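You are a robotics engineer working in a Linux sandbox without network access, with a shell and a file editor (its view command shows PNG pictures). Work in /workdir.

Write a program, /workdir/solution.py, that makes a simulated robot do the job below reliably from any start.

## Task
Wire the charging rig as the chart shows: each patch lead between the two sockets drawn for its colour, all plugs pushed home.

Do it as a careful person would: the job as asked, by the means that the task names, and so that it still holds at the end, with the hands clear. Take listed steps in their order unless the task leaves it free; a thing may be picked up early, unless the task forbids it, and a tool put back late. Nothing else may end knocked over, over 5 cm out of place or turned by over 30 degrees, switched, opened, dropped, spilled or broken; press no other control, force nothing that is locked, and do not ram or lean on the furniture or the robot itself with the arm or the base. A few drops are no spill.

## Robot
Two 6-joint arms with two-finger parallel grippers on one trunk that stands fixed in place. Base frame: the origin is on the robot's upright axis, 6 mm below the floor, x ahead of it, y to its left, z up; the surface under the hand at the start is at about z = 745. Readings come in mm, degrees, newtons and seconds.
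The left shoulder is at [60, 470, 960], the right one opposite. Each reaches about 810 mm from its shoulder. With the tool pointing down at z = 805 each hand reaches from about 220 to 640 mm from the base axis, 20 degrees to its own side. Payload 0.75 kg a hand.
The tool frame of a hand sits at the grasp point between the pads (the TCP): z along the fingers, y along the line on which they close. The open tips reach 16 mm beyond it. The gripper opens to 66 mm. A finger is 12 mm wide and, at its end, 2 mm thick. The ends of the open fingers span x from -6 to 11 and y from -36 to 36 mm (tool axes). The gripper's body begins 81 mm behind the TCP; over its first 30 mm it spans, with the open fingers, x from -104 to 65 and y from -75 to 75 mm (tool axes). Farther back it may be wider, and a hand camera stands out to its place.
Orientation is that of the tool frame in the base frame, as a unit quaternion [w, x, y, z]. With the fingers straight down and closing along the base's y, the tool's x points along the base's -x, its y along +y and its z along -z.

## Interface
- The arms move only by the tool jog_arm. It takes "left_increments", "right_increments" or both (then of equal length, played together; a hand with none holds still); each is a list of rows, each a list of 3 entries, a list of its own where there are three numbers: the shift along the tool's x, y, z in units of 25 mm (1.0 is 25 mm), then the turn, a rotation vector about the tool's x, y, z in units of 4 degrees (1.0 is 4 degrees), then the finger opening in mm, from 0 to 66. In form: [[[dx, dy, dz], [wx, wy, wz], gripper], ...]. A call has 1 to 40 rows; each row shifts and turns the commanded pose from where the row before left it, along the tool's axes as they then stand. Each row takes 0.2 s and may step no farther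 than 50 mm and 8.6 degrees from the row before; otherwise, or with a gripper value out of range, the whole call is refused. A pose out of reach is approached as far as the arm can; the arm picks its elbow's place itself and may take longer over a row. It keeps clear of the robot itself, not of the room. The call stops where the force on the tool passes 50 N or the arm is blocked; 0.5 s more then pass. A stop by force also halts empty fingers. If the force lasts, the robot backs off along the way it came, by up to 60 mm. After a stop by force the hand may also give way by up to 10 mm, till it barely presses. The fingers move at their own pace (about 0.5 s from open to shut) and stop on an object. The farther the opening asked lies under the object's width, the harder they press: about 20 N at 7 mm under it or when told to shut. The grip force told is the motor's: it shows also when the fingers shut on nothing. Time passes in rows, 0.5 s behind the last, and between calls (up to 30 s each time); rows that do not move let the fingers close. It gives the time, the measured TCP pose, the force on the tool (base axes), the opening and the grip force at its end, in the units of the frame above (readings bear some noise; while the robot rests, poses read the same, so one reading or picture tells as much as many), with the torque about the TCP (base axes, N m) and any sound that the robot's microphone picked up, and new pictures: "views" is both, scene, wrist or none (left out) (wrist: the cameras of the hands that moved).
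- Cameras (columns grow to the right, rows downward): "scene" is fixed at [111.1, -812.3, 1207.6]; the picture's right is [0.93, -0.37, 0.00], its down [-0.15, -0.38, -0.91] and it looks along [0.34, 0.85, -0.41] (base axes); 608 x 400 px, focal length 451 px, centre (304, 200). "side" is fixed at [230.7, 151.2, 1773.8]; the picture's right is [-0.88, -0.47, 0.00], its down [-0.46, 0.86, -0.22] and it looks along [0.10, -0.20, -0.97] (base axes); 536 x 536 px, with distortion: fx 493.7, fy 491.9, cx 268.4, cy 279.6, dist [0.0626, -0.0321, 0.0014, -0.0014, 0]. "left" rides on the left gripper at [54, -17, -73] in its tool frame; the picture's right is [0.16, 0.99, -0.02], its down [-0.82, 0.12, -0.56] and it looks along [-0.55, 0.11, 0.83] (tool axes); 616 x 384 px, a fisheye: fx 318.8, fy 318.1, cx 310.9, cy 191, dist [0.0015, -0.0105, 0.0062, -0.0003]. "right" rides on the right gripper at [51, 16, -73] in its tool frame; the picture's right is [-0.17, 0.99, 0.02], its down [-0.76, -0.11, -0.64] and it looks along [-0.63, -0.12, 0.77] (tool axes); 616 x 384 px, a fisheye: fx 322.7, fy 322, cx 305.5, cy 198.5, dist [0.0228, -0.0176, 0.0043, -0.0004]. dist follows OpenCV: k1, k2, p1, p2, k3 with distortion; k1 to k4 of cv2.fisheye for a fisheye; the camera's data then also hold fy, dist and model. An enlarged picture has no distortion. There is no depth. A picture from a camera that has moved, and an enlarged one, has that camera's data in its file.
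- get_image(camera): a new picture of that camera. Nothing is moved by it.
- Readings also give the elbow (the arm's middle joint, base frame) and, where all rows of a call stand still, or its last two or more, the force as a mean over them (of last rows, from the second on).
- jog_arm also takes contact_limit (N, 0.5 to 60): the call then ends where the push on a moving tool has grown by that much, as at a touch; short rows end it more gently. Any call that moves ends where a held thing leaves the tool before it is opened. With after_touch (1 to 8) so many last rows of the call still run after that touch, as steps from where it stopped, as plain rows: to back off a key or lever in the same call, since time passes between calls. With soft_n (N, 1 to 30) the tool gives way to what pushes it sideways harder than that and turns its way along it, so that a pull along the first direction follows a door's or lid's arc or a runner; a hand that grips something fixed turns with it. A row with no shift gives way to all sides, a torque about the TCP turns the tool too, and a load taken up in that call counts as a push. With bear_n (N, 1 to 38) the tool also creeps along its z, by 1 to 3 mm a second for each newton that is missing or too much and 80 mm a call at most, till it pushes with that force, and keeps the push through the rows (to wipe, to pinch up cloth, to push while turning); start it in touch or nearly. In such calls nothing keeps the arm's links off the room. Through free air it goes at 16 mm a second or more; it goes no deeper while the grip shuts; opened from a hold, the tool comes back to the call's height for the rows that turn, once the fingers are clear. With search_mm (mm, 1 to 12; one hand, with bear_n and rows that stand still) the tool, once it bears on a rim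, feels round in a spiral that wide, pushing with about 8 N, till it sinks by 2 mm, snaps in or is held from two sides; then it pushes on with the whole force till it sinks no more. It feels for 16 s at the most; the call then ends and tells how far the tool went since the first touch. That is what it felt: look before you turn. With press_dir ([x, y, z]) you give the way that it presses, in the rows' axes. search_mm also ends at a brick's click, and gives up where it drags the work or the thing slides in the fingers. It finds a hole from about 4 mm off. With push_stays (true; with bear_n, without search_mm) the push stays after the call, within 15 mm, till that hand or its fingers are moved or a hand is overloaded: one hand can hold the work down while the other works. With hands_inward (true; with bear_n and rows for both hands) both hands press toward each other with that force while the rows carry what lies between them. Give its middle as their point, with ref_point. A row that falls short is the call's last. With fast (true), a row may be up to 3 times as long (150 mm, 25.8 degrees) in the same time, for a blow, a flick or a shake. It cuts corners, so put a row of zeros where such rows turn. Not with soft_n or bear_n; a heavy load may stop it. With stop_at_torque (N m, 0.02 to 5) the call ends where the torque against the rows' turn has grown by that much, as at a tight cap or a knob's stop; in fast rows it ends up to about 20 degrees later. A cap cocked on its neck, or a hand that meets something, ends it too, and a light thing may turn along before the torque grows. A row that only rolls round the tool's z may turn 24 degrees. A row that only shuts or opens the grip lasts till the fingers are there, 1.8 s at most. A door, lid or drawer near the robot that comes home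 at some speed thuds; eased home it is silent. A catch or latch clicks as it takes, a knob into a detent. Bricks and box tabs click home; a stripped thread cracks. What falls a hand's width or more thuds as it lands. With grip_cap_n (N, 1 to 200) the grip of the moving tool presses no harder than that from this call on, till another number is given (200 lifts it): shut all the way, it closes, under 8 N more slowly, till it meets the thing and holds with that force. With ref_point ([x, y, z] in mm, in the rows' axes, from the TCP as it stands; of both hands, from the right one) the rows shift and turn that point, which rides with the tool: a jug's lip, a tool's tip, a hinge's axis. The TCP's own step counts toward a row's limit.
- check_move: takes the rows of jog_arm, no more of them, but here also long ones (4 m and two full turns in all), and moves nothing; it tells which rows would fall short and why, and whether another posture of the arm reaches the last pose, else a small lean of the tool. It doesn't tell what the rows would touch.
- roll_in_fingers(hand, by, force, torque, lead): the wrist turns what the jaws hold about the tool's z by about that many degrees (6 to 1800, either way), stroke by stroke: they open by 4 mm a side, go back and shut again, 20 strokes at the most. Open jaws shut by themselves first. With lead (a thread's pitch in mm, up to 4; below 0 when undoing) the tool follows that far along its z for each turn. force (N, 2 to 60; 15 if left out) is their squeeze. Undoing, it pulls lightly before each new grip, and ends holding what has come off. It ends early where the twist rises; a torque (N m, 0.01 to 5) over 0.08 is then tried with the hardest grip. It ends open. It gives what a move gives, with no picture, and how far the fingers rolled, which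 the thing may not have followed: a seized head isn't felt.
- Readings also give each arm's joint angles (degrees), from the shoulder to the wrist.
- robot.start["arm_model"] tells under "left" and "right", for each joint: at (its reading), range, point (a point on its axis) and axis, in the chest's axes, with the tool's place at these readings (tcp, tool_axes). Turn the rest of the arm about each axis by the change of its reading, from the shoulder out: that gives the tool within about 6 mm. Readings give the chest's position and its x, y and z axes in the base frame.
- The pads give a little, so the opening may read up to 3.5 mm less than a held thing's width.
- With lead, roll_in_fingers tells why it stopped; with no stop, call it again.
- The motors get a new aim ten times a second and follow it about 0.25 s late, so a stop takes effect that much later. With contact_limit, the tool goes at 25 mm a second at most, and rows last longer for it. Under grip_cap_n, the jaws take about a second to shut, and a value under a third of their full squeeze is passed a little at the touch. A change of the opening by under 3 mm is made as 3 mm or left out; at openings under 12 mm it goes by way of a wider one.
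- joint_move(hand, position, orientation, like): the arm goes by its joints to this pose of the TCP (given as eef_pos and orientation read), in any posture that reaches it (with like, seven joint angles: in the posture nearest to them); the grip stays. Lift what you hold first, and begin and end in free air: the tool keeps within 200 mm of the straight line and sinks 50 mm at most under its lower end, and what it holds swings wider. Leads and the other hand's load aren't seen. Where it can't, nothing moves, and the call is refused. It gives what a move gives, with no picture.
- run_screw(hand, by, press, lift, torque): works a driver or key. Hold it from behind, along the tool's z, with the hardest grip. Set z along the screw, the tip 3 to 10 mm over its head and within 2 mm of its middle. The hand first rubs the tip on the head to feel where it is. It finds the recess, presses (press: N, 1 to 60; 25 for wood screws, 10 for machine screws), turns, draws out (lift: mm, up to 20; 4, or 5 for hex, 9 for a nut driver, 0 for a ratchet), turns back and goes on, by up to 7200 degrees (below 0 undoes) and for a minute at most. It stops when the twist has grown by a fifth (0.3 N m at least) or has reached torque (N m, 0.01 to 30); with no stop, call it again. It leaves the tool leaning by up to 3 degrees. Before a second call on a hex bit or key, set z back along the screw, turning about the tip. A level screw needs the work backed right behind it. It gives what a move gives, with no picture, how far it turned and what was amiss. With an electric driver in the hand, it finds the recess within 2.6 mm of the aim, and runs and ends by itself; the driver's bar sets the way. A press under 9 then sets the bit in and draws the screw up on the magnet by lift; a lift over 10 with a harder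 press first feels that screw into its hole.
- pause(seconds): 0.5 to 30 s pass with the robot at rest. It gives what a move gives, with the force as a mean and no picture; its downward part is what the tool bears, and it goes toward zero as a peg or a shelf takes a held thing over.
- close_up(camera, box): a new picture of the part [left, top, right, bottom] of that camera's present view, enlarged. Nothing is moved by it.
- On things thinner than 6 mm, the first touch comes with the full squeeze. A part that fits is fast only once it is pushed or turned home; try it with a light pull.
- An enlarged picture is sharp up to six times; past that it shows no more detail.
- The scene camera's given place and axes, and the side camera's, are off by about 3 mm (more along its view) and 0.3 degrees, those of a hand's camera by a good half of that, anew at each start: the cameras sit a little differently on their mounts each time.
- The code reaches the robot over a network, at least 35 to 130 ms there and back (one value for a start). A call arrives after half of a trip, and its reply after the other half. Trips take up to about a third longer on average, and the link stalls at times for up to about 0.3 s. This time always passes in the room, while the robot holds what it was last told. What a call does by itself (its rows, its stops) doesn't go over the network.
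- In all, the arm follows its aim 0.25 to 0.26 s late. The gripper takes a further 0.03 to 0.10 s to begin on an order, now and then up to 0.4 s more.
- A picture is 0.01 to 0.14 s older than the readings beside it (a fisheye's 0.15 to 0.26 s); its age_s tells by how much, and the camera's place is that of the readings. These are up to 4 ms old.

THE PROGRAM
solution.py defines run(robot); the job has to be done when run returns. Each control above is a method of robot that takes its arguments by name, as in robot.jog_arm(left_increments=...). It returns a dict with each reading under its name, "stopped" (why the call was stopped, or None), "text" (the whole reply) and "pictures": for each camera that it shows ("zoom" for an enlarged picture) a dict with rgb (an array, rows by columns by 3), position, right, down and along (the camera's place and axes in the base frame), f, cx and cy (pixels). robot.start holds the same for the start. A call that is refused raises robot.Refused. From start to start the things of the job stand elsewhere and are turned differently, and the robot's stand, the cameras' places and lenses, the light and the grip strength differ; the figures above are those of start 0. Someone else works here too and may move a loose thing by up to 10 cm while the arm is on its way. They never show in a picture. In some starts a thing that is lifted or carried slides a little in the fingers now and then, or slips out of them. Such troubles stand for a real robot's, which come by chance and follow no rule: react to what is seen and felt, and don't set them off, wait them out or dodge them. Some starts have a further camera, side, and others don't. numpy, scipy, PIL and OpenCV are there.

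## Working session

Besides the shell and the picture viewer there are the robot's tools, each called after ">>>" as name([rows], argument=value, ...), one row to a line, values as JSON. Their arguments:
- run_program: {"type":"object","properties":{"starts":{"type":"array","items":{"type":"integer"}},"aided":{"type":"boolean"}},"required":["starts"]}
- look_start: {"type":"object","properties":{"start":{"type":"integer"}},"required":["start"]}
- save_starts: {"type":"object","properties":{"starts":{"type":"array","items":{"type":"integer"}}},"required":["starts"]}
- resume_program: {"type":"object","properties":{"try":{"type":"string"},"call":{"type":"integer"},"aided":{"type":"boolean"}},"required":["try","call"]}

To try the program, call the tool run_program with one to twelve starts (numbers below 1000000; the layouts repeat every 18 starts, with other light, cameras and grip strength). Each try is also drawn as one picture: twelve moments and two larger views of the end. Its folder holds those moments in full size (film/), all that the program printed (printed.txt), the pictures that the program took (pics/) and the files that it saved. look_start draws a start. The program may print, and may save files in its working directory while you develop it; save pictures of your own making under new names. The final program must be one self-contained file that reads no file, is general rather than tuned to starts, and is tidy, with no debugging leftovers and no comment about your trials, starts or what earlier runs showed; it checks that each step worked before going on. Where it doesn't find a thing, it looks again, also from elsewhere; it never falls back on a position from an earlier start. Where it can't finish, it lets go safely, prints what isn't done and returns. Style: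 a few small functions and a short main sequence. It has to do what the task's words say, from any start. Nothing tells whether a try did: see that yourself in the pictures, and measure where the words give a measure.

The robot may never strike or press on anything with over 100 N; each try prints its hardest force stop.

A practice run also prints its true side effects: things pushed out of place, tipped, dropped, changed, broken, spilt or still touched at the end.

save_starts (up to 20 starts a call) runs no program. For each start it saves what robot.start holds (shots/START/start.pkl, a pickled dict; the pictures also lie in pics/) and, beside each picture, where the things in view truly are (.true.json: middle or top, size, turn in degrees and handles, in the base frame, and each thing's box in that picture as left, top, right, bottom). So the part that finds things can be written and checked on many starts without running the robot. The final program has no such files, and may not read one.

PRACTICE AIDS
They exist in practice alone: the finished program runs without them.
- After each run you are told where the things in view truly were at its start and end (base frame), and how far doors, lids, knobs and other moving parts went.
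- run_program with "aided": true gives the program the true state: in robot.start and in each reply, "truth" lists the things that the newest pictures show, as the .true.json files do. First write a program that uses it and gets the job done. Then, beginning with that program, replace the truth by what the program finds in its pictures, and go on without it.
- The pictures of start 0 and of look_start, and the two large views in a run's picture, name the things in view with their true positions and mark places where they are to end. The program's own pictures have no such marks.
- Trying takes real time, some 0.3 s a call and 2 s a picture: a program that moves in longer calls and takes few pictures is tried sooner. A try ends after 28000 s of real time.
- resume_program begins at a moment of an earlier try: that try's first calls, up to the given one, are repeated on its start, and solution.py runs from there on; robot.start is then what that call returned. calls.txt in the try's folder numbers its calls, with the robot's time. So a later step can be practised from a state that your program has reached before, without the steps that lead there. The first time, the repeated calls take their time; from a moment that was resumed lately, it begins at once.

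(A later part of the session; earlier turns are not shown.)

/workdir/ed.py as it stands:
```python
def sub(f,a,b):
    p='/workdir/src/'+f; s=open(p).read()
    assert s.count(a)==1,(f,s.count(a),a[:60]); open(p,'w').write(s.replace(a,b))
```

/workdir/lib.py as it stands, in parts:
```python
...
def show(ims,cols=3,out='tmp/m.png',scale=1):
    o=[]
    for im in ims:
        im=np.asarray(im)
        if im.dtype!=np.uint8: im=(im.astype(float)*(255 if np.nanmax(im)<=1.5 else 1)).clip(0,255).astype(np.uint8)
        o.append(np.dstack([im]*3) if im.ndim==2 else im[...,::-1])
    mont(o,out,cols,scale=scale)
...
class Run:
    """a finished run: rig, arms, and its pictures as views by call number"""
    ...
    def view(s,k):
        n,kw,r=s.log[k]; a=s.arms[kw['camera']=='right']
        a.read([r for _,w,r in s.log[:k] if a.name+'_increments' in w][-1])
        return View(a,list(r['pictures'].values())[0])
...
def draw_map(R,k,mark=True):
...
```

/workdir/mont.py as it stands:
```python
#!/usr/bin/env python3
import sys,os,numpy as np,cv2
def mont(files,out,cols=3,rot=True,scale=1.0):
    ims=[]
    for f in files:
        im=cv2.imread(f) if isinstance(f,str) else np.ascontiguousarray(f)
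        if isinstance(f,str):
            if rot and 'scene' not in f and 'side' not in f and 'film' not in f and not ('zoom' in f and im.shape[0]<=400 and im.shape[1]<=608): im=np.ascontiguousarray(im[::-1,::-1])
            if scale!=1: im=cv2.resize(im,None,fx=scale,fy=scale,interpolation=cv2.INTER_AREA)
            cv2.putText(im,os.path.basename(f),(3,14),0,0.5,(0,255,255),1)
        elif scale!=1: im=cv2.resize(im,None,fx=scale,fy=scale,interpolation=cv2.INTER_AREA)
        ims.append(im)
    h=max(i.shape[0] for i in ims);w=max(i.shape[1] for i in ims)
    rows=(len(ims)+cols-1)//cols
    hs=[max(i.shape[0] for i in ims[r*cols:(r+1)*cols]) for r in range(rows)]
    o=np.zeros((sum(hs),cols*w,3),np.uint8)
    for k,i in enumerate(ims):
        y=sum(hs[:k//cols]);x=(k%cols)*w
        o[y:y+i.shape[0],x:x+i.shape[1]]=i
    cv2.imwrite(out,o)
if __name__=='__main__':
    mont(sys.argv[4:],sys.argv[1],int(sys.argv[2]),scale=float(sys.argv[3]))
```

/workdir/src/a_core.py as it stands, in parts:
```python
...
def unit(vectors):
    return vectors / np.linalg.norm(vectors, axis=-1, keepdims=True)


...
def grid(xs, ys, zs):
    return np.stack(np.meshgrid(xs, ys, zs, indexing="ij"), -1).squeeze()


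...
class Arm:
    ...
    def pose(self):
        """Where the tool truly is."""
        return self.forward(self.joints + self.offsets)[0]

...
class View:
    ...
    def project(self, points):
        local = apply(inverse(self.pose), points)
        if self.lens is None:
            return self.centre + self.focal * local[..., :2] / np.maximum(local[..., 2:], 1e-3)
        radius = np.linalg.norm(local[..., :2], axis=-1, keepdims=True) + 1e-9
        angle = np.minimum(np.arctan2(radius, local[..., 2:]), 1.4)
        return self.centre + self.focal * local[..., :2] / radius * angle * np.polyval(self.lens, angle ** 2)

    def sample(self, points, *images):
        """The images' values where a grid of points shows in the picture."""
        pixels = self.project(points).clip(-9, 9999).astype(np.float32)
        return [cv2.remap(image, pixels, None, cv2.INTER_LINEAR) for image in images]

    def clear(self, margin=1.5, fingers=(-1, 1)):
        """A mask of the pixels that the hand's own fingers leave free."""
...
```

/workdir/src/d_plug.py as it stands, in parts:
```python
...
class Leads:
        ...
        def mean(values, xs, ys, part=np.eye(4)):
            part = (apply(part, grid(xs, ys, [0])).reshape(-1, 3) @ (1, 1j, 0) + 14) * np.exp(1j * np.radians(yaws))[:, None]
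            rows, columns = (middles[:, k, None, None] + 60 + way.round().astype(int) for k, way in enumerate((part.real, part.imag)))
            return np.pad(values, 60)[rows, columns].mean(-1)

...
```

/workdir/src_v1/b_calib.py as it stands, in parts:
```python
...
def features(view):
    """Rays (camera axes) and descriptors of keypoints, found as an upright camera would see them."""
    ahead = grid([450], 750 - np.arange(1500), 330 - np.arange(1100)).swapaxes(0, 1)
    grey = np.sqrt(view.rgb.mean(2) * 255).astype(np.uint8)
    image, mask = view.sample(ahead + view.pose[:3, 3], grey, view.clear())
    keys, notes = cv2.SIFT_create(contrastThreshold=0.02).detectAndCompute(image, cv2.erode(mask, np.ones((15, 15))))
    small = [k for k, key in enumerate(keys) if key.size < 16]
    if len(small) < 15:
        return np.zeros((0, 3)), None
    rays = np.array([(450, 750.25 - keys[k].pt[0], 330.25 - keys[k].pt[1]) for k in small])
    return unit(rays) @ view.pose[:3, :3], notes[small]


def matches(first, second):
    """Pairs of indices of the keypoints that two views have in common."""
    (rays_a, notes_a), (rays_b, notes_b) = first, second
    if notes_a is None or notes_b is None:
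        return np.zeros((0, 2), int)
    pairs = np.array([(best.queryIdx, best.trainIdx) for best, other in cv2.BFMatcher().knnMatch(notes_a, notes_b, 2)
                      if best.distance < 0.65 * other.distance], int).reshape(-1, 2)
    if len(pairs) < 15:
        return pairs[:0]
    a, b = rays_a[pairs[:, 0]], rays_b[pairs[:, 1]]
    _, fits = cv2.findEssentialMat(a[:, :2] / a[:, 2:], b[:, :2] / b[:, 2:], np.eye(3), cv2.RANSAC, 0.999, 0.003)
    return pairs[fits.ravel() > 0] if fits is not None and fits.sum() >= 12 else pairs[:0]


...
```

```bash
cd /workdir && cat lib.py t24.py t26.py rep.py ed.py seg.sh; ls runs | tail -30; df -h /workdir | tail -1; free -m
```

```text
import glob as _g
for _f in sorted(_g.glob('/workdir/src/[a-y]_*.py')): exec(compile(open(_f).read(),_f,'exec'))
main=globals().pop('run',None)
exec(compile(open('/workdir/src/z_dev.py').read(),'z_dev','exec'))
ECHO=True
import sys,os,glob,json
from mont import mont
class Fake:
    class Refused(Exception): pass
    def __init__(s,start): s.start=start
def load(folder):
    """log of a run with the pictures put back (lazily)"""
    log=pickle.load(open(folder+'/log.pkl','rb'))
    files={c:sorted(glob.glob(f'{folder}/pics/*_{c}.png'),key=lambda f:int(os.path.basename(f).split('_')[0])) for c in('left','right','zoom','scene','side')}
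    class P(dict):
        def __missing__(s,k):
            if k!='rgb': raise KeyError(k)
            return np.ascontiguousarray(cv2.imread(s['file'])[...,::-1])
    for n,kw,r in log:
        for c in r['pictures']: r['pictures'][c]=P(r['pictures'][c],file=files[c].pop(0) if files[c] else None)
    return log
class Replay(Fake):
    def __init__(s,folder): s.log=load(folder); s.start=s.log[0][2]; s.k=0; NCALL[0]=0
    def __getattr__(s,name):
        def call(**kw):
            s.k+=1; NCALL[0]=s.k
            if s.k>=len(s.log) or s.log[s.k][0]!=name: raise StopIteration(f'replay ends at {s.k} {name}')
            s.last=s.log[s.k][2]; return s.last
        return call
def show(ims,cols=3,out='tmp/m.png',scale=1):
    o=[]
    for im in ims:
        im=np.asarray(im)
        if im.dtype!=np.uint8: im=(im.astype(float)*(255 if np.nanmax(im)<=1.5 else 1)).clip(0,255).astype(np.uint8)
        o.append(np.dstack([im]*3) if im.ndim==2 else im[...,::-1])
    mont(o,out,cols,scale=scale)
def swept(s):
    rb=Replay(f'runs/008_start{s}');arms=[Arm(rb,'left'),Arm(rb,'right')]
    cal,P=pickle.load(open(f'tmp/cal{s}.pkl','rb'));V=sweep(arms)
    for a,c in zip(arms,cal): a.offsets,a.mount=c
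    for v in V: v.place()
    return arms,V,P
def views_of(folder, cal_from=None, kinds=('zoom',)):
    """(call, View) for every hand picture of a run"""
    log=load(folder); st=log[0][2]
    cal=pickle.load(open((cal_from or folder)+'/state.pkl','rb'))[0]
    rb=Fake(st); arms={n:Arm(rb,n) for n in('left','right')}
    for a,c in zip(arms.values(),cal): a.offsets,a.mount=c[:2]
    out=[]
    for k,(n,kw,r) in enumerate(log):
        if 'left_eef_pos' in r:
            for a in arms.values(): a.read(r)
        if kw.get('camera') in arms:
            for c,p in r['pictures'].items():
                if (c if c=='zoom' else 'full') in kinds: out.append((k,View(arms[kw['camera']],p)))
    return out
def overlay(v,pose,size=1,col=(0,255,0),im=None):
    im=(np.sqrt(v.rgb/255.)*255).astype(np.uint8) if im is None else im
    for a,b in v.project(apply(pose,plug_edges(apply(inverse(pose),v.pose[:3,3]))*size)):
        cv2.line(im,tuple(((a*.75+b*.25)*16).astype(int)),tuple(((a*.25+b*.75)*16).astype(int)),col,1,cv2.LINE_AA,4)
    return im
class Run:
    """a finished run: rig, arms, and its pictures as views by call number"""
    def __init__(s,name):
        s.dir=d='/workdir/runs/'+name; s.log=load(d)
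        s.saves=sorted(int(f.split('state')[-1][:-4]) for f in glob.glob(d+'/state[0-9]*.pkl'))
        cal,(colours,vac),sockets=pickle.load(open(d+'/state%d.pkl'%s.saves[0],'rb'))
        rb=Fake(s.log[0][2]); s.arms=[Arm(rb,'left'),Arm(rb,'right')]
        for a,c in zip(s.arms,cal): a.offsets,a.mount=c[:2]
        s.rig=Rig(sockets,colours)
        s.fits=pickle.load(open(d+'/fits.pkl','rb')) if os.path.exists(d+'/fits.pkl') else []
        s.pics=[k for k,(n,kw,r) in enumerate(s.log) if kw.get('camera') in('left','right')]
        s.scans=[k for k in range(s.saves[0]+8,len(s.log)) if [s.log[j][0][0] for j in range(k-7,k+1)]==list('ggjggjgg')]
    def vacant(s,k): return pickle.load(open(s.dir+'/state%d.pkl'%max(n for n in s.saves if n<=k),'rb'))[1][1]
    def view(s,k):
        n,kw,r=s.log[k]; a=s.arms[kw['camera']=='right']
        a.read([r for _,w,r in s.log[:k] if a.name+'_increments' in w][-1])
        return View(a,list(r['pictures'].values())[0])
    def scan(s,k): return [s.view(j) for j in(k-7,k-6,k-4,k-3,k-1,k)]
    def fitviews(s,f): return [s.view(k) for k in s.pics if k<=f[1] and k>f[1]-8 and s.log[k][0]=='close_up'][-f[2]:]
def mat_leads(R,k): return Leads(R.rig,R.scan(k),R.rig.mat,range(-255,50),range(-394,480))
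def draw_map(R,k,mark=True):
    V=R.scan(k); area=apply(R.rig.mat,grid(range(-265,25),range(-480,480),[0])); im=(mosaic(V,area,(0,0,1),True)*150).clip(0,255).astype(np.uint8); L=mat_leads(R,k)
    im=np.ascontiguousarray(im[::-1,::-1]); o=apply(inverse(R.rig.mat),area[-1,-1])
    for c in L.maps if mark else []:
        for sc,p in L.plugs(c)[:4]:
            a,b=[tuple((o-apply(inverse(R.rig.mat)@p,(x,0,0)))[1::-1].astype(int)) for x in(-14,20)]
            cv2.arrowedLine(im,a,b,(255,255,255),1,cv2.LINE_AA,0,.2); cv2.putText(im,'%s%d'%(c[0] if c!='black' else 'k',sc*100),(a[0]+6,a[1]+25),0,.38,(255,255,255),1,cv2.LINE_AA)
    cv2.putText(im,R.dir.split('start')[-1]+': '+str(k),(5,285),0,.5,(255,0,0),1)
    return im
"""t24.py RUN pattern: the look-down picture of each round whose log matches"""
from lib import *
import re
ims=[]
for d in sorted(glob.glob('runs/%s*/dbg.txt'%sys.argv[1])):
    R=None
    for r in re.split(r'(?=\[\d+\] SAVE)',open(d).read()):
        m=re.search(r'\[(\d+)\] fit1',r)
        if m and re.search(sys.argv[2],r):
            R=R or Run(d.split('/')[1]); k=int(m.group(1)); v=R.view(k)
            im=cv2.resize((np.sqrt(v.rgb/255.)*255).astype(np.uint8)[::-1,::-1],(300,300),interpolation=cv2.INTER_AREA); tag=d.split('/')[1].split('start')[1]+':'+r[1:r.index(']')]
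            cv2.putText(im,tag,(5,20),0,.6,(255,255,0),2); ims.append(im)
            if len(sys.argv)>3: print(tag,re.sub(' +',' ',' '.join(re.findall(r'\] ((?:%s).*)'%sys.argv[3],r))))
show(ims,6)
from lib import *
import resource
rss=lambda:resource.getrusage(resource.RUSAGE_SELF).ru_maxrss//1024
rb=Replay('runs/'+sys.argv[1]); arms=[Arm(rb,'left'),Arm(rb,'right')]
print('start',rss())
import lib
for n in('tracks','calibrate','find_panel','find_sockets','read_chart'):
    def wrap(f,n=n):
        def g(*a):
            t=time.time(); r=f(*a); print(n,rss(),round(time.time()-t,1)); return r
        return g
    setattr(lib,n,wrap(getattr(lib,n)))
lib.ECHO=False
rig=lib.survey(arms); print([l[:60] for l in LOGTXT if 'calib' in l]); L=lib.scan(arms,rig,0); print('scan',rss()); t=time.time(); lib.next_job(rig,L,Setbacks()); print('plan',rss(),time.time()-t)
print(rig.sockets[0][:3,3],rig.sockets[11][:3,3],np.degrees(arms[0].offsets))
"""rep.py RUN: one line per round"""
import sys,glob,re
for d in [d for d in sorted(glob.glob("/workdir/runs/%s*"%sys.argv[1])) if glob.glob(d+"/dbg.txt")]:
    L=open(d+'/dbg.txt').read().split('\n'); print('==',d.split('/')[-1],open(d+'/printed.txt').read().strip()[-150:]); rounds=[]
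    for l in L:
        if ' SAVE ' in l: rounds.append([])
        if rounds: rounds[-1].append(l)
    if not rounds: print('\n'.join(x[:200] for x in L[-8:]))
    for r in rounds:
        g=lambda w:[l for l in r if re.match(r'\[\d+\] '+w,l)]
        nums=lambda l:[float(x) for x in re.findall(r'-?\d+\.?\d*',l.split(' ',2)[2])]
        job=g('JOB'); o=r[0].split()[0]
        if job: w=job[0].split(); n=nums(job[0]); o+=' %s>%s %s%s (%d,%d,%d) t%d'%(w[2],w[3],w[4][0],'' if w[5]=='True' else ' RELAY',n[1],n[2],n[6],n[7])
        o+=' m'+'/'.join('%d'%(100*nums(l)[6]) for l in g('(fit1|fit2|hand)'))
        if g('probe'): o+=' probes%d'%len(g('probe'))
        if g('approach'): o+=' up%d,out%d'%tuple(nums(g('approach')[0]))
        if g('push'): sn=[l.split()[2] for l in g('push') if 'snap' in l]; o+=' F'+(','.join(sn) if sn else g('push')[-1].split()[2]+' NOSNAP')
        if g('home'): o+=' home '+' '.join('%.1f/%d'%(nums(l)[0],100*nums(l)[6]) for l in g('home'))
        ex=g('(TROUBLE|STOP|Traceback|NOTE)')
        for l in ex: o+=' | '+l[:110]
        odd=ex or (g('approach') and nums(g('approach')[0])[1]>30) or 'NOSNAP' in o or 'RELAY' in o or len(g('probe'))>2 or (job and len(g('home'))>1) or not job
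        if len(sys.argv)>2 or odd: print(o)
        if g('Traceback'): print('\n'.join(r[-9:]))
def sub(f,a,b):
    p='/workdir/src/'+f; s=open(p).read()
    assert s.count(a)==1,(f,s.count(a),a[:60]); open(p,'w').write(s.replace(a,b))
#!/bin/bash
# seg.sh RUN from to
awk -v a=$2 -v b=$3 '{n=substr($1,2,length($1)-2)+0} n>=a&&n<=b' /workdir/runs/$1/dbg.txt | grep -v " spot \| SAVE " | tr -s ' ' | cut -c1-130
017_start0
018_start0
019_start0
020_start0
021_start0
022_start0
023_start0
023_start1
023_start4
023_start7
024_start0
024_start1
024_start2
024_start3
024_start4
024_start5
024_start6
024_start8
025_start180
025_start181
025_start187
025_start27
025_start28
025_start29
025_start30
025_start31
025_start32
025_start33
025_start34
025_start35
/dev/vda        252G  4.5G   77G   6% /
               total        used        free      shared  buff/cache   available
Mem:            3983         338        3500          13         378        3645
Swap:              0           0           0
```

```bash
cd /workdir && cp -r src src_v2 && python - <<'E'
from ed import sub
sub('b_calib.py','''    ahead = grid([450], 750 - np.arange(1500), 330 - np.arange(1100)).swapaxes(0, 1)
    grey = np.sqrt(view.rgb.mean(2) * 255).astype(np.uint8)
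    image, mask = view.sample(ahead + view.pose[:3, 3], grey, view.clear())
    keys, notes = cv2.SIFT_create(contrastThreshold=0.02).detectAndCompute(image, cv2.erode(mask, np.ones((15, 15))))
    small = [k for k, key in enumerate(keys) if key.size < 16]
    if len(small) < 15:
        return np.zeros((0, 3)), None
    rays = np.array([(450, 750.25 - keys[k].pt[0], 330.25 - keys[k].pt[1]) for k in small])
    return unit(rays) @ view.pose[:3, :3], notes[small]
''','''    grey, clear, rays, notes = np.sqrt(view.rgb.mean(2) * 255).astype(np.uint8), view.clear(), [], []
    for left in range(790, -500, -300):
        strip = grid([450], left - np.arange(380), 330 - np.arange(1100)).swapaxes(0, 1)
        image, mask = view.sample(strip + view.pose[:3, 3], grey, clear)
        keys, own = cv2.SIFT_create(contrastThreshold=0.02).detectAndCompute(image, cv2.erode(mask, np.ones((15, 15))))
        for k, key in enumerate(keys):
            if key.size < 16 and 40 <= key.pt[0] < 340:
                rays.append((450, left + 0.25 - key.pt[0], 330.25 - key.pt[1]))
                notes.append(own[k])
    return unit(np.reshape(rays, (-1, 3))) @ view.pose[:3, :3], np.array(notes)
''')
sub('b_calib.py','if notes_a is None or notes_b is None:','if min(len(notes_a), len(notes_b)) < 15:')
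E
time python t26.py 025_start28
```

```text
start 103
tracks 244 9.1
calibrate 244 9.8
find_panel 244 0.0
find_sockets 244 1.8
tracks 269 22.9
calibrate 295 37.0
find_panel 295 0.1
find_sockets 295 3.5
read_chart 389 5.8
['[36] calib 1247 318 0.17 0.90 [0.05 0.06 0.1 ] [0.04 0.04 0.', '[93] calib 4102 865 0.20 0.88 [0.14 0.11 0.19] [0.06 0.05 0.']
scan 389
plan 389 0.4061238765716553
[585.44 281.83 787.  ] [ 510.87 -318.05  788.  ] [ 1.1  -0.01 -0.04 -2.83  0.43 -3.18]
real	1m0.146s
user	1m2.219s
sys	0m3.201s
```

```bash
cd /workdir && python - <<'E'
from ed import sub
sub('a_core.py','''        pixels = self.project(points).clip(-9, 9999).astype(np.float32)
''','''        pixels = np.vstack([self.project(rows).clip(-9, 9999).astype(np.float32) for rows in np.array_split(points, 8)])
''')
E
cat t22.py; python rep.py 025 | cut -c1-230
```

```text
"""t22.py RUN side from to: the scan view of each round that looks best at a place y"""
from lib import *
R=Run(sys.argv[1]); y=float(sys.argv[2]); lo,hi=int(sys.argv[3]),int(sys.argv[4]); ims=[]
for k in R.scans:
    if lo<=k<=hi:
        area=apply(R.rig.mat,grid(np.arange(60,-230,-.8),np.arange(y+150,y-150,-.8),[0]))
        v=max(R.scan(k),key=lambda v:v.sample(area[60:260,90:-90],v.clear())[0].mean()-abs(apply(inverse(R.rig.mat),v.pose[:3,3])[1]-y)/2000)
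        im=(np.sqrt(v.sample(area,v.rgb)[0]/255.)*255).astype(np.uint8); cv2.putText(im,str(k-9),(5,350),0,.6,(255,0,0),2); ims.append(im)
show(ims,5)
== 025_start180 
[243] black>3 l RELAY (-42,44,-59) t45 m42/43/35 up3,out0
[349] black>6 r (-68,-12,-44) t26 m39/40/40 probes1 up39,out63 F22 home -0.2/43
[425] blue>10 r (-94,-315,-59) t26 m35/38/44 probes1 up39,out54 F22 home -0.7/48
[541] m30 | [554] NOTE tug yellow left [-117.2  232.3   10.     0.    -0.  -147.8] | [559] NOTE pinch 2.70 [-1.4 -1.1 -0.   0.2 -0.2  0.4]
[563] m37 | [576] NOTE tug yellow left [ -93.2  231.3   10.    -0.    -0.  -147.2] | [581] NOTE pinch 2.90 [ 0.9 -1.6 -2.8  0.3 -0.1  0.1]
[622] m home -1.5/44 -1.0/46 -0.8/45 -1.0/46 -1.5/61 -0.5/51 -0.4/44 -0.7/44 -0.9/43 -0.5/47 -0.3/44 -0.8/48
== 025_start181 
[249] red>2 l (-94,146,-53) t22 m40/40/27 probes1 up23,out71 F-20 NOSNAP home -3.2/39 -3.3/40 1.7/7 1.3/8
[322] m45 | [335] NOTE tug black left [-78.7  97.8  10.2 -14.1   5.9 133.8] | [340] NOTE pinch 2.20 [-0.2 -6.   0.1  0.4 -0.  -0.3]
[419] m43 | [432] NOTE tug yellow left [ -54.6  325.5   13.2   21.   -13.1 -138.1] | [437] NOTE pinch 2.50 [-2.4 -1.4  0.5  0.  -0.5 -0.1]
[441] m30 | [454] NOTE tug yellow left [ -79.9  298.9   10.3   -0.    -0.  -167.7] | [459] NOTE pinch 2.20 [-1.  -1.6  0.3 -0.  -0.1 -0. ]
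[501] yellow>1 l RELAY (-16,175,3) t35 m40/41 up51,out0 | [523] TROUBLE something is in the fingers' way
[523] green>11 r (-56,-186,6) t26 m38/37 up3,out0 | [548] TROUBLE something is in the fingers' way
[662] m31 | [675] NOTE tug green right [ -62.8 -168.3   12.3    3.1  -11.7   29.8] | [680] NOTE pinch 2.20 [ 2.  -3.2  1.1  0.3  0.6  0. ]
[720] yellow>1 l RELAY (-15,177,14) t35 m43/39 up47,out65 | [735] TROUBLE the hand cannot get at the plug
[735] m | [748] NOTE tug yellow left [-108.6  166.8   12.3   -0.7  -12.    -6.4] | [753] NOTE pinch 2.90 [ 1.1  1.8  1.  -0.3  0.1 -0.5]
[794] m home -1.1/39 -0.7/43 1.4/8 0.9/9 -1.1/42 -0.5/44 -0.5/40 -0.3/46 -0.8/46 -0.1/48 -0.1/45 -0.7/46 -0.6/45
[822] red>2 l (-32,163,-4) t18 m38/38 up19,out0 | [847] TROUBLE something is in the fingers' way
[847] red>2 l (-19,157,-12) t26 m41/38/39 probes1 up3,out51 F22 home -0.9/43
[890] m home -1.2/38 -1.0/44 -1.1/43 -1.5/44 -0.7/45 -0.7/40 -0.4/46 -0.7/44 -0.8/48 0.0/45 -0.7/45 -0.5/44
== 025_start187 
[558] m home -0.3/48 -0.3/40 -0.7/48 -0.3/47 -0.6/47 -0.5/44 -0.4/49 -0.5/52 -1.0/51 -0.8/56 -0.6/45 -0.5/44
== 025_start27 
[101] red>2 l RELAY (-95,185,-24) t5 m40/40/45 up3,out0
[426] m48 | [439] NOTE tug yellow left [ -87.5  312.7   10.    -0.    -0.  -153.1] | [444] NOTE pinch 2.40 [-1.6 -4.  -2.3  0.1 -0.7 -0.5]
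[448] yellow>4 l RELAY (-46,293,0) t5 m40/37 up15,out0 | [470] TROUBLE something is in the fingers' way
[470] yellow>4 l RELAY (-47,294,0) t5 m41/38 up19,out0 | [495] TROUBLE something is in the fingers' way
[495] black>6 l (-54,9,-28) t18 m43/35 up7,out0 | [523] TROUBLE something is in the fingers' way
[570] black>6 l (-53,8,-32) t18 m36/31/39 probes1 up27,out42 F18 home -0.1/41
[606] m | [616] NOTE tug yellow left [-101.8  297.9   13.   -14.9   -1.8   14. ] | [621] NOTE pinch 2.40 [ 1.7  0.1 -0.2 -0.3  0.1  0. ]
[625] yellow>4 l RELAY (-78,261,-14) t5 m42/41 up27,out0 | [650] TROUBLE the fingers did not close on the plug alone
[650] yellow>4 l RELAY (-59,258,-12) t5 m40/41 up51,out0 | [676] TROUBLE the fingers did not close on the plug alone
[723] m39 | [736] NOTE tug yellow left [ -91.3  281.4   10.    -0.    -0.  -148.7] | [741] NOTE pinch 4.40 [-2.1  5.6 -4.3 -1.2  0.2  0.1]
[745] m39 | [758] NOTE tug yellow left [ -72.1  279.5   13.     8.5  -16.4 -124.2] | [763] NOTE pinch 2.40 [-0.4 -1.9 -0.2  0.4 -0.2 -0.2]
[767] m | [777] NOTE tug yellow left [-118.4  205.7   10.    -0.    -0.  -152.3] | [782] NOTE pinch 2.60 [-1.5 -3.4 -2.1  0.2 -0.2  0.1]
[786] m | [787] STOP stopped in row 8 (left hand): the force on the tool passed its limit at 54 N (the readings are from | [787] TROUBLE a move was cut short
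[787] m | [788] STOP stopped in row 6 (left hand): the force on the tool passed its limit at 50 N (the readings are from | [788] TROUBLE a move was cut short
[788] m | [789] STOP stopped in row 6 (left hand): the force on the tool passed its limit at 50 N (the readings are from | [789] TROUBLE a move was cut short
[833] m home -0.3/38 0.5/47 -0.8/48 -0.0/46 -0.2/48 -0.5/44 0.2/41 -0.6/53 -0.9/43 -0.8/45 -0.9/44 -0.6/46
== 025_start28 
[497] yellow>1 l (-125,303,80) t26 m39/31/50 probes1 up31,out49 F22 home -0.4/50
[536] m home -0.6/49 -0.5/50 -0.6/49 -0.1/45 -0.6/52 -0.5/48 -0.0/54 0.0/46 -0.1/48 0.1/44 -0.1/49 0.2/47
== 025_start29 
[135] m40 | [148] NOTE tug red left [-79.8 169.1  12.2  -3.8 -11.6 -36.4] | [153] NOTE pinch 1.70 [ 2.3  3.3 -1.9 -0.1  0.2 -0. ]
[232] m40 | [245] NOTE tug red left [-76.8 166.2  12.2  -3.4 -11.7 -32.2] | [250] NOTE pinch 2.20 [ 1.7  4.3 -1.8 -0.1  0.3 -0.3]
[565] m28 | [578] NOTE tug blue right [ -73.9 -321.2   13.2   -8.9  -15.9  121. ] | [583] NOTE pinch 1.40 [-1.4  2.6  2.2 -0.6 -0.3  0. ]
[627] m home -0.4/36 -0.2/55 -0.2/44 -0.2/42 -0.4/52 -1.0/44 -0.6/40 -0.4/51 -0.8/52 -0.6/52 -1.0/42 -0.5/40
== 025_start30 
[284] green>11 r (-23,-137,-4) t26 m34/36/24/19 probes1 up3,out12 | [316] TROUBLE the plug does not sit right in the fingers
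[359] black>6 l (-28,-10,-11) t40 m44/46 up23,out0 | [381] TROUBLE the fingers did not close on the plug alone
[381] m36 | [397] NOTE tug black left [-59.2   2.   15.2 -15.6 -11.   -5. ] | [402] NOTE pinch 2.20 [ 0.3  0.5 -0.1 -0.3  0.1  0.3]
[406] m21 | [419] TROUBLE there is no green plug where one was spotted
[419] black>6 l (-44,21,4) t40 m42/42 up23,out0 | [441] TROUBLE something is in the fingers' way
[441] black>6 l (-38,21,4) t40 m43/41/24/21 probes2 up23,out0 | [481] STOP stopped in row 3 (left hand): the held thing left the tool; the commanded pose is now the measured  | [481] TROUBLE a move was cut short
[481] m | [494] NOTE tug purple left [-102.    -2.2   13.4  -14.7   -3.9   29.4] | [499] NOTE pinch 2.20 [ 3.   1.8  0.3 -0.2 -0.3  0.2]
[651] yellow>1 l RELAY (-38,296,53) t45 m43/36/28 up3,out24
[720] m | [729] TROUBLE no loose plug is in sight
[729] green>11 r RELAY (-87,-277,147) t-5 m35/22 up3,out0 | [744] TROUBLE the plug does not show clearly
[744] m17 | [757] TROUBLE there is no green plug where one was spotted
[757] m19 | [770] TROUBLE there is no green plug where one was spotted
[770] green>11 r (-62,-293,-31) t26 m35/27 up27,out0 | [795] TROUBLE the fingers did not close on the plug alone
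[795] green>11 r RELAY (-70,-284,144) t-20 m33/21 up23,out65 | [813] TROUBLE the plug does not show clearly
[813] m | [826] NOTE tug green right [-116.7 -256.2   10.4    0.     0.   159.3] | [831] NOTE pinch 1.90 [-0.3  0.4 -1.4 -0.1 -0.1  0. ]
[872] m home -0.4/47 -0.6/46 -0.8/47 -0.2/47 -1.1/54 -1.4/48 -0.3/51 -1.0/47 -0.7/52 -0.7/43 -0.8/44 -0.6/46
== 025_start32 
[323] blue>8 r (-55,-305,-10) t26 m30/31/28 probes1 up3,out0 F-14 NOSNAP home -2.5/44 -2.7/42 3.4/11 2.9/10
[434] blue>8 r (-58,-150,34) t22 m44/35 up31,out0 | [459] TROUBLE the fingers did not close on the plug alone
[459] blue>8 r (-57,-148,34) t22 m40/34 up27,out0 | [487] TROUBLE the fingers did not close on the plug alone
[603] red>2 l (-72,148,-37) t18 m35/28 up55,out82 | [628] STOP stopped in row 2 (left hand): the force on the tool passed its limit at 50 N (the readings are from | [630] TROUBLE the fingers did not close on the plug alone
[630] red>2 l (-43,111,-42) t26 m40/38/31/30/28/28 probes4 up15,out63 F37 NOSNAP home -15.5/16 1.3/10
[738] m | [748] NOTE tug blue right [-113.7 -187.4   11.8    2.4  -11.8   23.3] | [753] NOTE pinch 2.00 [ 1.3  1.9 -1.7  0.2  0.4 -0.4]
[794] m home -1.1/45 -1.1/47 -0.7/46 -0.8/47 -1.2/48 -1.2/42 -0.9/48 -0.8/54 -0.4/47 -0.6/48 -0.2/47 -0.2/49
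== 025_start33 
[202] yellow>1 l RELAY (-58,309,64) t35 m41/38/53 up3,out0
[572] m home -0.4/46 -0.6/48 0.6/47 -0.4/47 -0.7/54 -0.7/44 -0.4/53 -0.1/48 -0.4/47 -0.5/46 -0.7/51 -0.9/50
== 025_start34 
[208] m39 | [221] NOTE tug black left [-65.7 147.5  12.3  -2.2 -11.9 -21.1] | [226] NOTE pinch 2.20 [-0.8 -1.9 -1.   0.2  0.2 -0.1]
[230] black>3 l (-82,130,-30) t18 m42/38/37 up3,out0 | [254] TROUBLE the plug cannot be put in as it is held
[445] green>11 r (-42,-254,-8) t26 m42/41/27/27/25 probes3 up3,out0 F-14 NOSNAP home -2.4/37 -2.7/39 1.1/11 2.4/14
[571] red>0 l (-131,214,28) t18 m44/41/26 up15,out0 | [595] TROUBLE the plug cannot be put in as it is held
[637] m23 | [650] TROUBLE there is no red plug where one was spotted
[650] m47 | [663] NOTE tug yellow left [ -99.8  248.7   10.3   -0.    -0.  -165. ] | [668] NOTE pinch 1.80 [-2.1  0.8 -1.5 -0.1 -0.1  0.1]
[709] m21 | [722] TROUBLE there is no yellow plug where one was spotted
[722] m21 | [735] TROUBLE there is no yellow plug where one was spotted
[735] m | [745] NOTE tug yellow left [ -53.   282.8   13.1   20.6  -15.4 -147.1] | [750] NOTE pinch 0.00 [-3.9 -0.1  0.4  0.5 -0.2  0.1] | [750] TROUBLE the fingers did not find the cord
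[750] yellow>1 l RELAY (-64,337,74) t45 m42/28 up47,out74 | [778] TROUBLE the fingers did not close on the plug alone
[778] yellow>1 l RELAY (-64,356,72) t45 m55/41/44 up23,out71
[848] m home -0.4/43 -1.0/50 -0.4/46 -0.7/43 -1.2/46 -1.2/45 -0.7/41 -0.5/51 -0.8/42 -0.4/45 -0.5/42 -0.2/42
== 025_start35 The wiring is not done: a move was cut short
[281] black>6 l RELAY (-122,16,-45) t15 m48/43/48 up3,out0
[309] black>6 r (-141,10,134) t18 m43/20 up35,out65 | [324] TROUBLE the plug does not show clearly
[324] black>6 r (-122,-10,-46) t18 m43/37/37 probes1 up19,out31 F18 home -0.3/47
[400] red>0 l (-42,256,26) t26 m41/40/31/30 probes1 up23,out0 | [432] TROUBLE the plug cannot be put in as it is held
[432] red>0 l (-54,298,34) t26 m32/33/34 probes1 up3,out33 F25 home 2.2/23
[514] m27 | [527] NOTE tug green right [ -49.6 -139.4   11.8   -1.7  -11.9  -16. ] | [532] NOTE pinch 2.10 [1.1 0.8 0.1 0.2 0.2 0. ]
[572] m20 | [585] TROUBLE there is no green plug where one was spotted
[585] m21 | [598] TROUBLE there is no green plug where one was spotted
[598] blue>10 r RELAY (-71,-278,140) t-20 m28/24 up11,out0 | [620] TROUBLE something is in the fingers' way
[620] blue>10 r (-53,-297,-36) t26 m36/36/32 probes1 up19,out0 F-20 NOSNAP home -2.3/43 -2.5/43 2.9/13 1.5/18
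[735] m20 | [748] TROUBLE there is no green plug where one was spotted
[748] m17 | [761] TROUBLE there is no green plug where one was spotted
[761] m | [771] NOTE tug green right [ -70.3 -191.8   12.8   -8.   -16.9  128.2] | [776] NOTE pinch 0.70 [-0.9  3.9  1.9 -0.5 -0.1  0.1] | [776] TROUBLE the fingers did not find the cord
[776] m19 | [792] TROUBLE there is no green plug where one was spotted
[792] m17 | [805] TROUBLE there is no green plug where one was spotted
[805] m | [815] NOTE tug green right [ -60.3 -199.9   12.7  -21.1  -12.1  133.6] | [820] NOTE pinch 0.50 [-0.3  1.5  2.1 -0.2  0.   0.3] | [820] TROUBLE the fingers did not find the cord
[820] m18 | [836] TROUBLE there is no green plug where one was spotted
[836] m17 | [849] TROUBLE there is no green plug where one was spotted
[849] m | [859] NOTE tug green right [ -76.1 -177.1   11.8   -5.2  -11.2  -49.2] | [864] NOTE pinch 0.70 [1.1 0.2 0.  0.1 0.3 0. ] | [864] TROUBLE the fingers did not find the cord
[864] m20 | [880] TROUBLE there is no green plug where one was spotted
[880] m21 | [893] TROUBLE there is no green plug where one was spotted
[893] m | [903] NOTE tug green right [ -87.7 -157.8    9.8    0.     0.   123.4] | [908] NOTE pinch 1.60 [-0.   0.1 -0.2 -0.1 -0.1 -0. ]
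[912] green>9 r (-102,-105,80) t26 m26/17 up15,out51 | [927] TROUBLE the plug does not show clearly
[927] green>9 r (-100,-149,-83) t26 m25/16 up31,out61 | [942] TROUBLE the plug does not show clearly
[942] m | [952] NOTE tug green right [-111.1 -210.1    9.8    0.     0.   -38.6] | [957] NOTE pinch 1.80 [ 1.7 -0.2 -0.   0.1  0.4  0.4]
[961] m | [962] STOP stopped in row 3 (right hand): the force on the tool passed its limit at 60 N (the readings are fro | [962] TROUBLE a move was cut short
[962] m | [963] STOP stopped in row 3 (right hand): the force on the tool passed its limit at 70 N (the readings are fro | [963] TROUBLE a move was cut short
[963] m | [964] STOP stopped in row 3 (right hand): the force on the tool passed its limit at 71 N (the readings are fro | [964] TROUBLE a move was cut short
[964] m | [965] STOP stopped in row 3 (right hand): the force on the tool passed its limit at 68 N (the readings are fro | [965] TROUBLE a move was cut short
[965] m | [966] STOP stopped in row 3 (right hand): the force on the tool passed its limit at 74 N (the readings are fro | [966] TROUBLE a move was cut short
[966] m | [967] STOP stopped in row 3 (right hand): the force on the tool passed its limit at 69 N (the readings are fro | [967] TROUBLE a move was cut short | [968] STOP stopped in row 3 (right hand): the force on the tool passed
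```

```bash
cd /workdir && cat > t27.py <<'E'
"""t27.py run:index ...: scan maps"""
from lib import *
ims=[]
for a in sys.argv[1:]:
    n,i=a.split(':'); R=Run(n); i=int(i); ims.append(draw_map(R,R.scans[i] if i<60 else min(k for k in R.scans if k>=i),False))
show(ims,2 if len(ims)>4 else 1)
E
python t27.py 025_start27:0 025_start30:0 025_start32:0 025_start34:0 025_start35:0 025_start181:0 025_start29:0 025_start33:0
```

```text
(no output)
```

View /workdir/tmp/m.png

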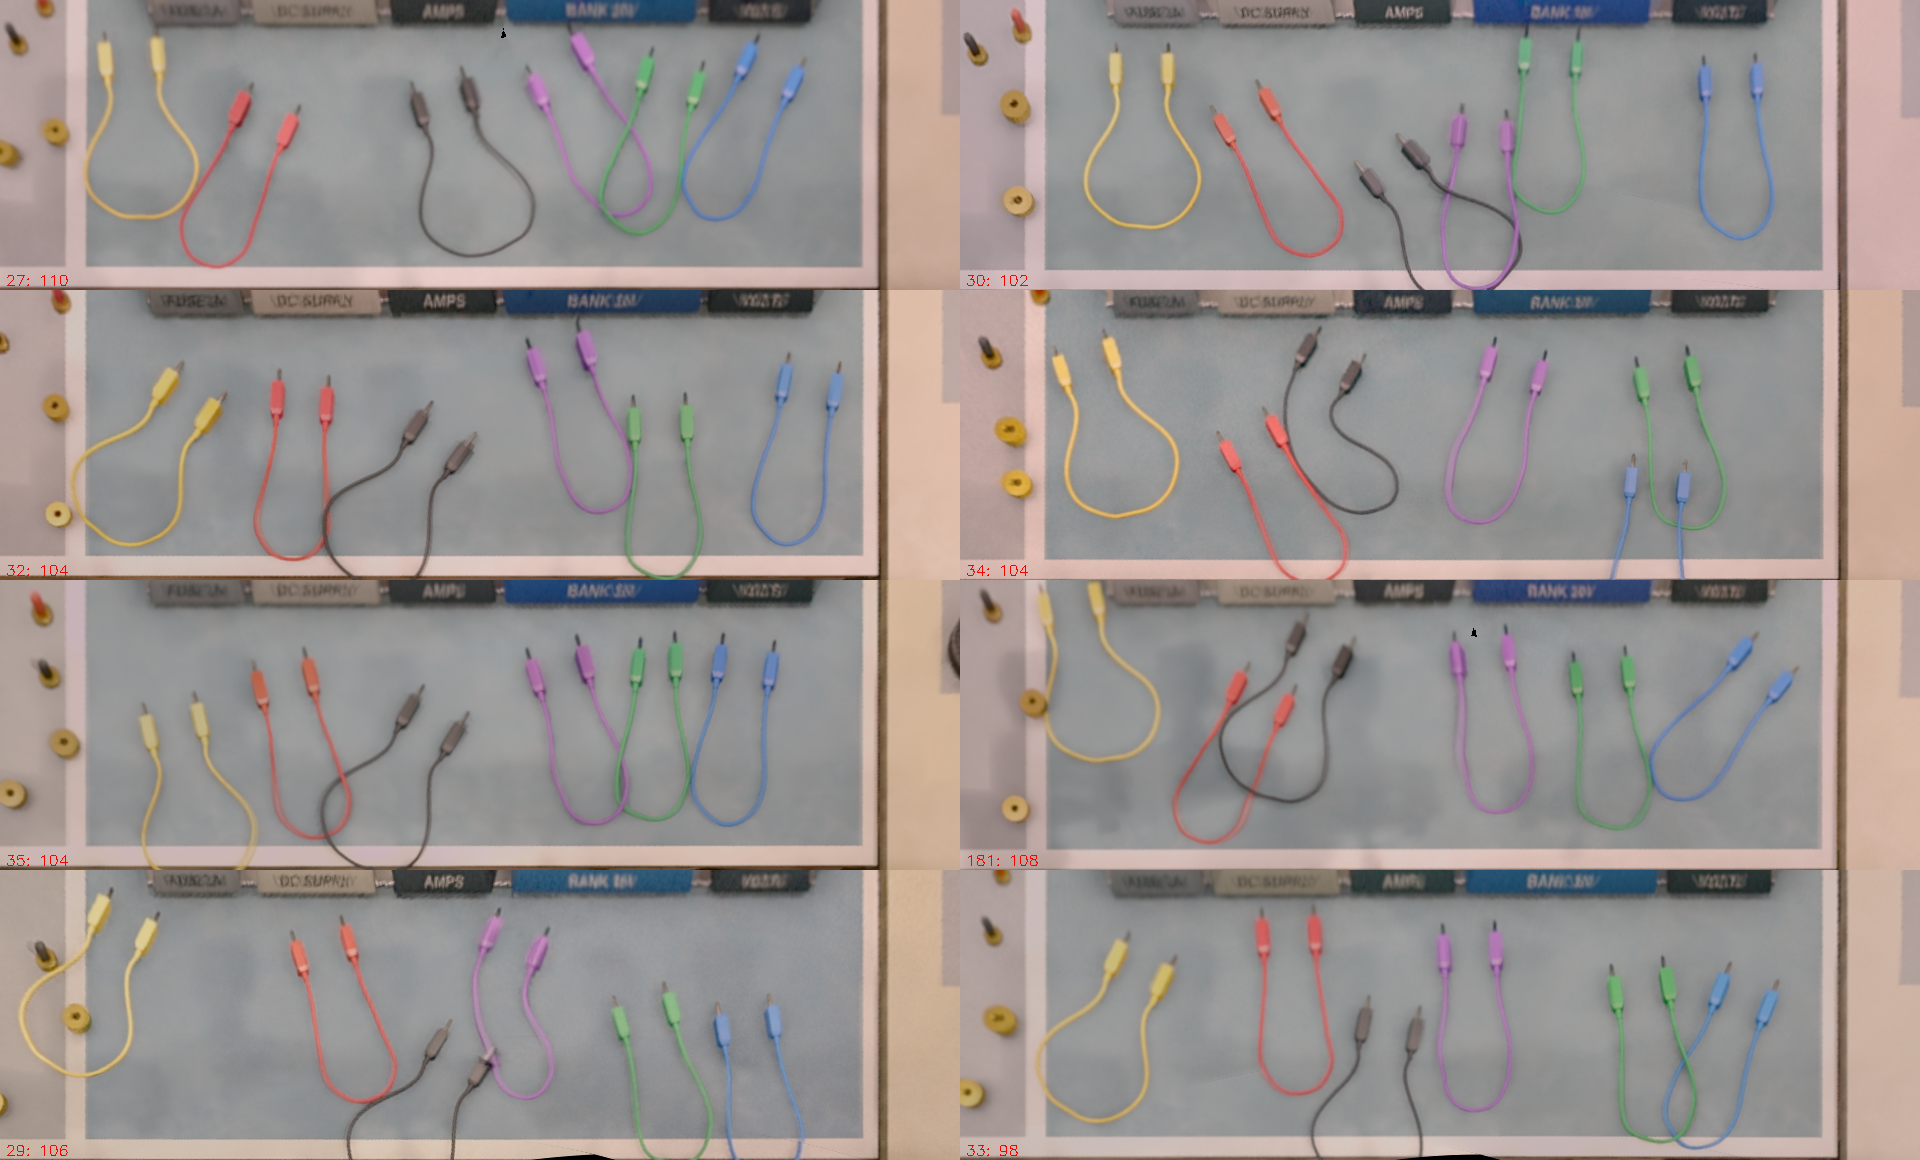

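```bash
cd /workdir && python t24.py 025 'TROUBLE|tug|NOSNAP' && python -c "
import cv2; print(cv2.imread('/workdir/tmp/m.png').shape)"
```

```text
(3000, 1800, 3)
```

```bash
cd /workdir && python -c "
import cv2; im=cv2.imread('tmp/m.png'); cv2.imwrite('tmp/m1.png',im[:1200]); cv2.imwrite('tmp/m2.png',im[1200:2400])"
```

```text
(no output)
```

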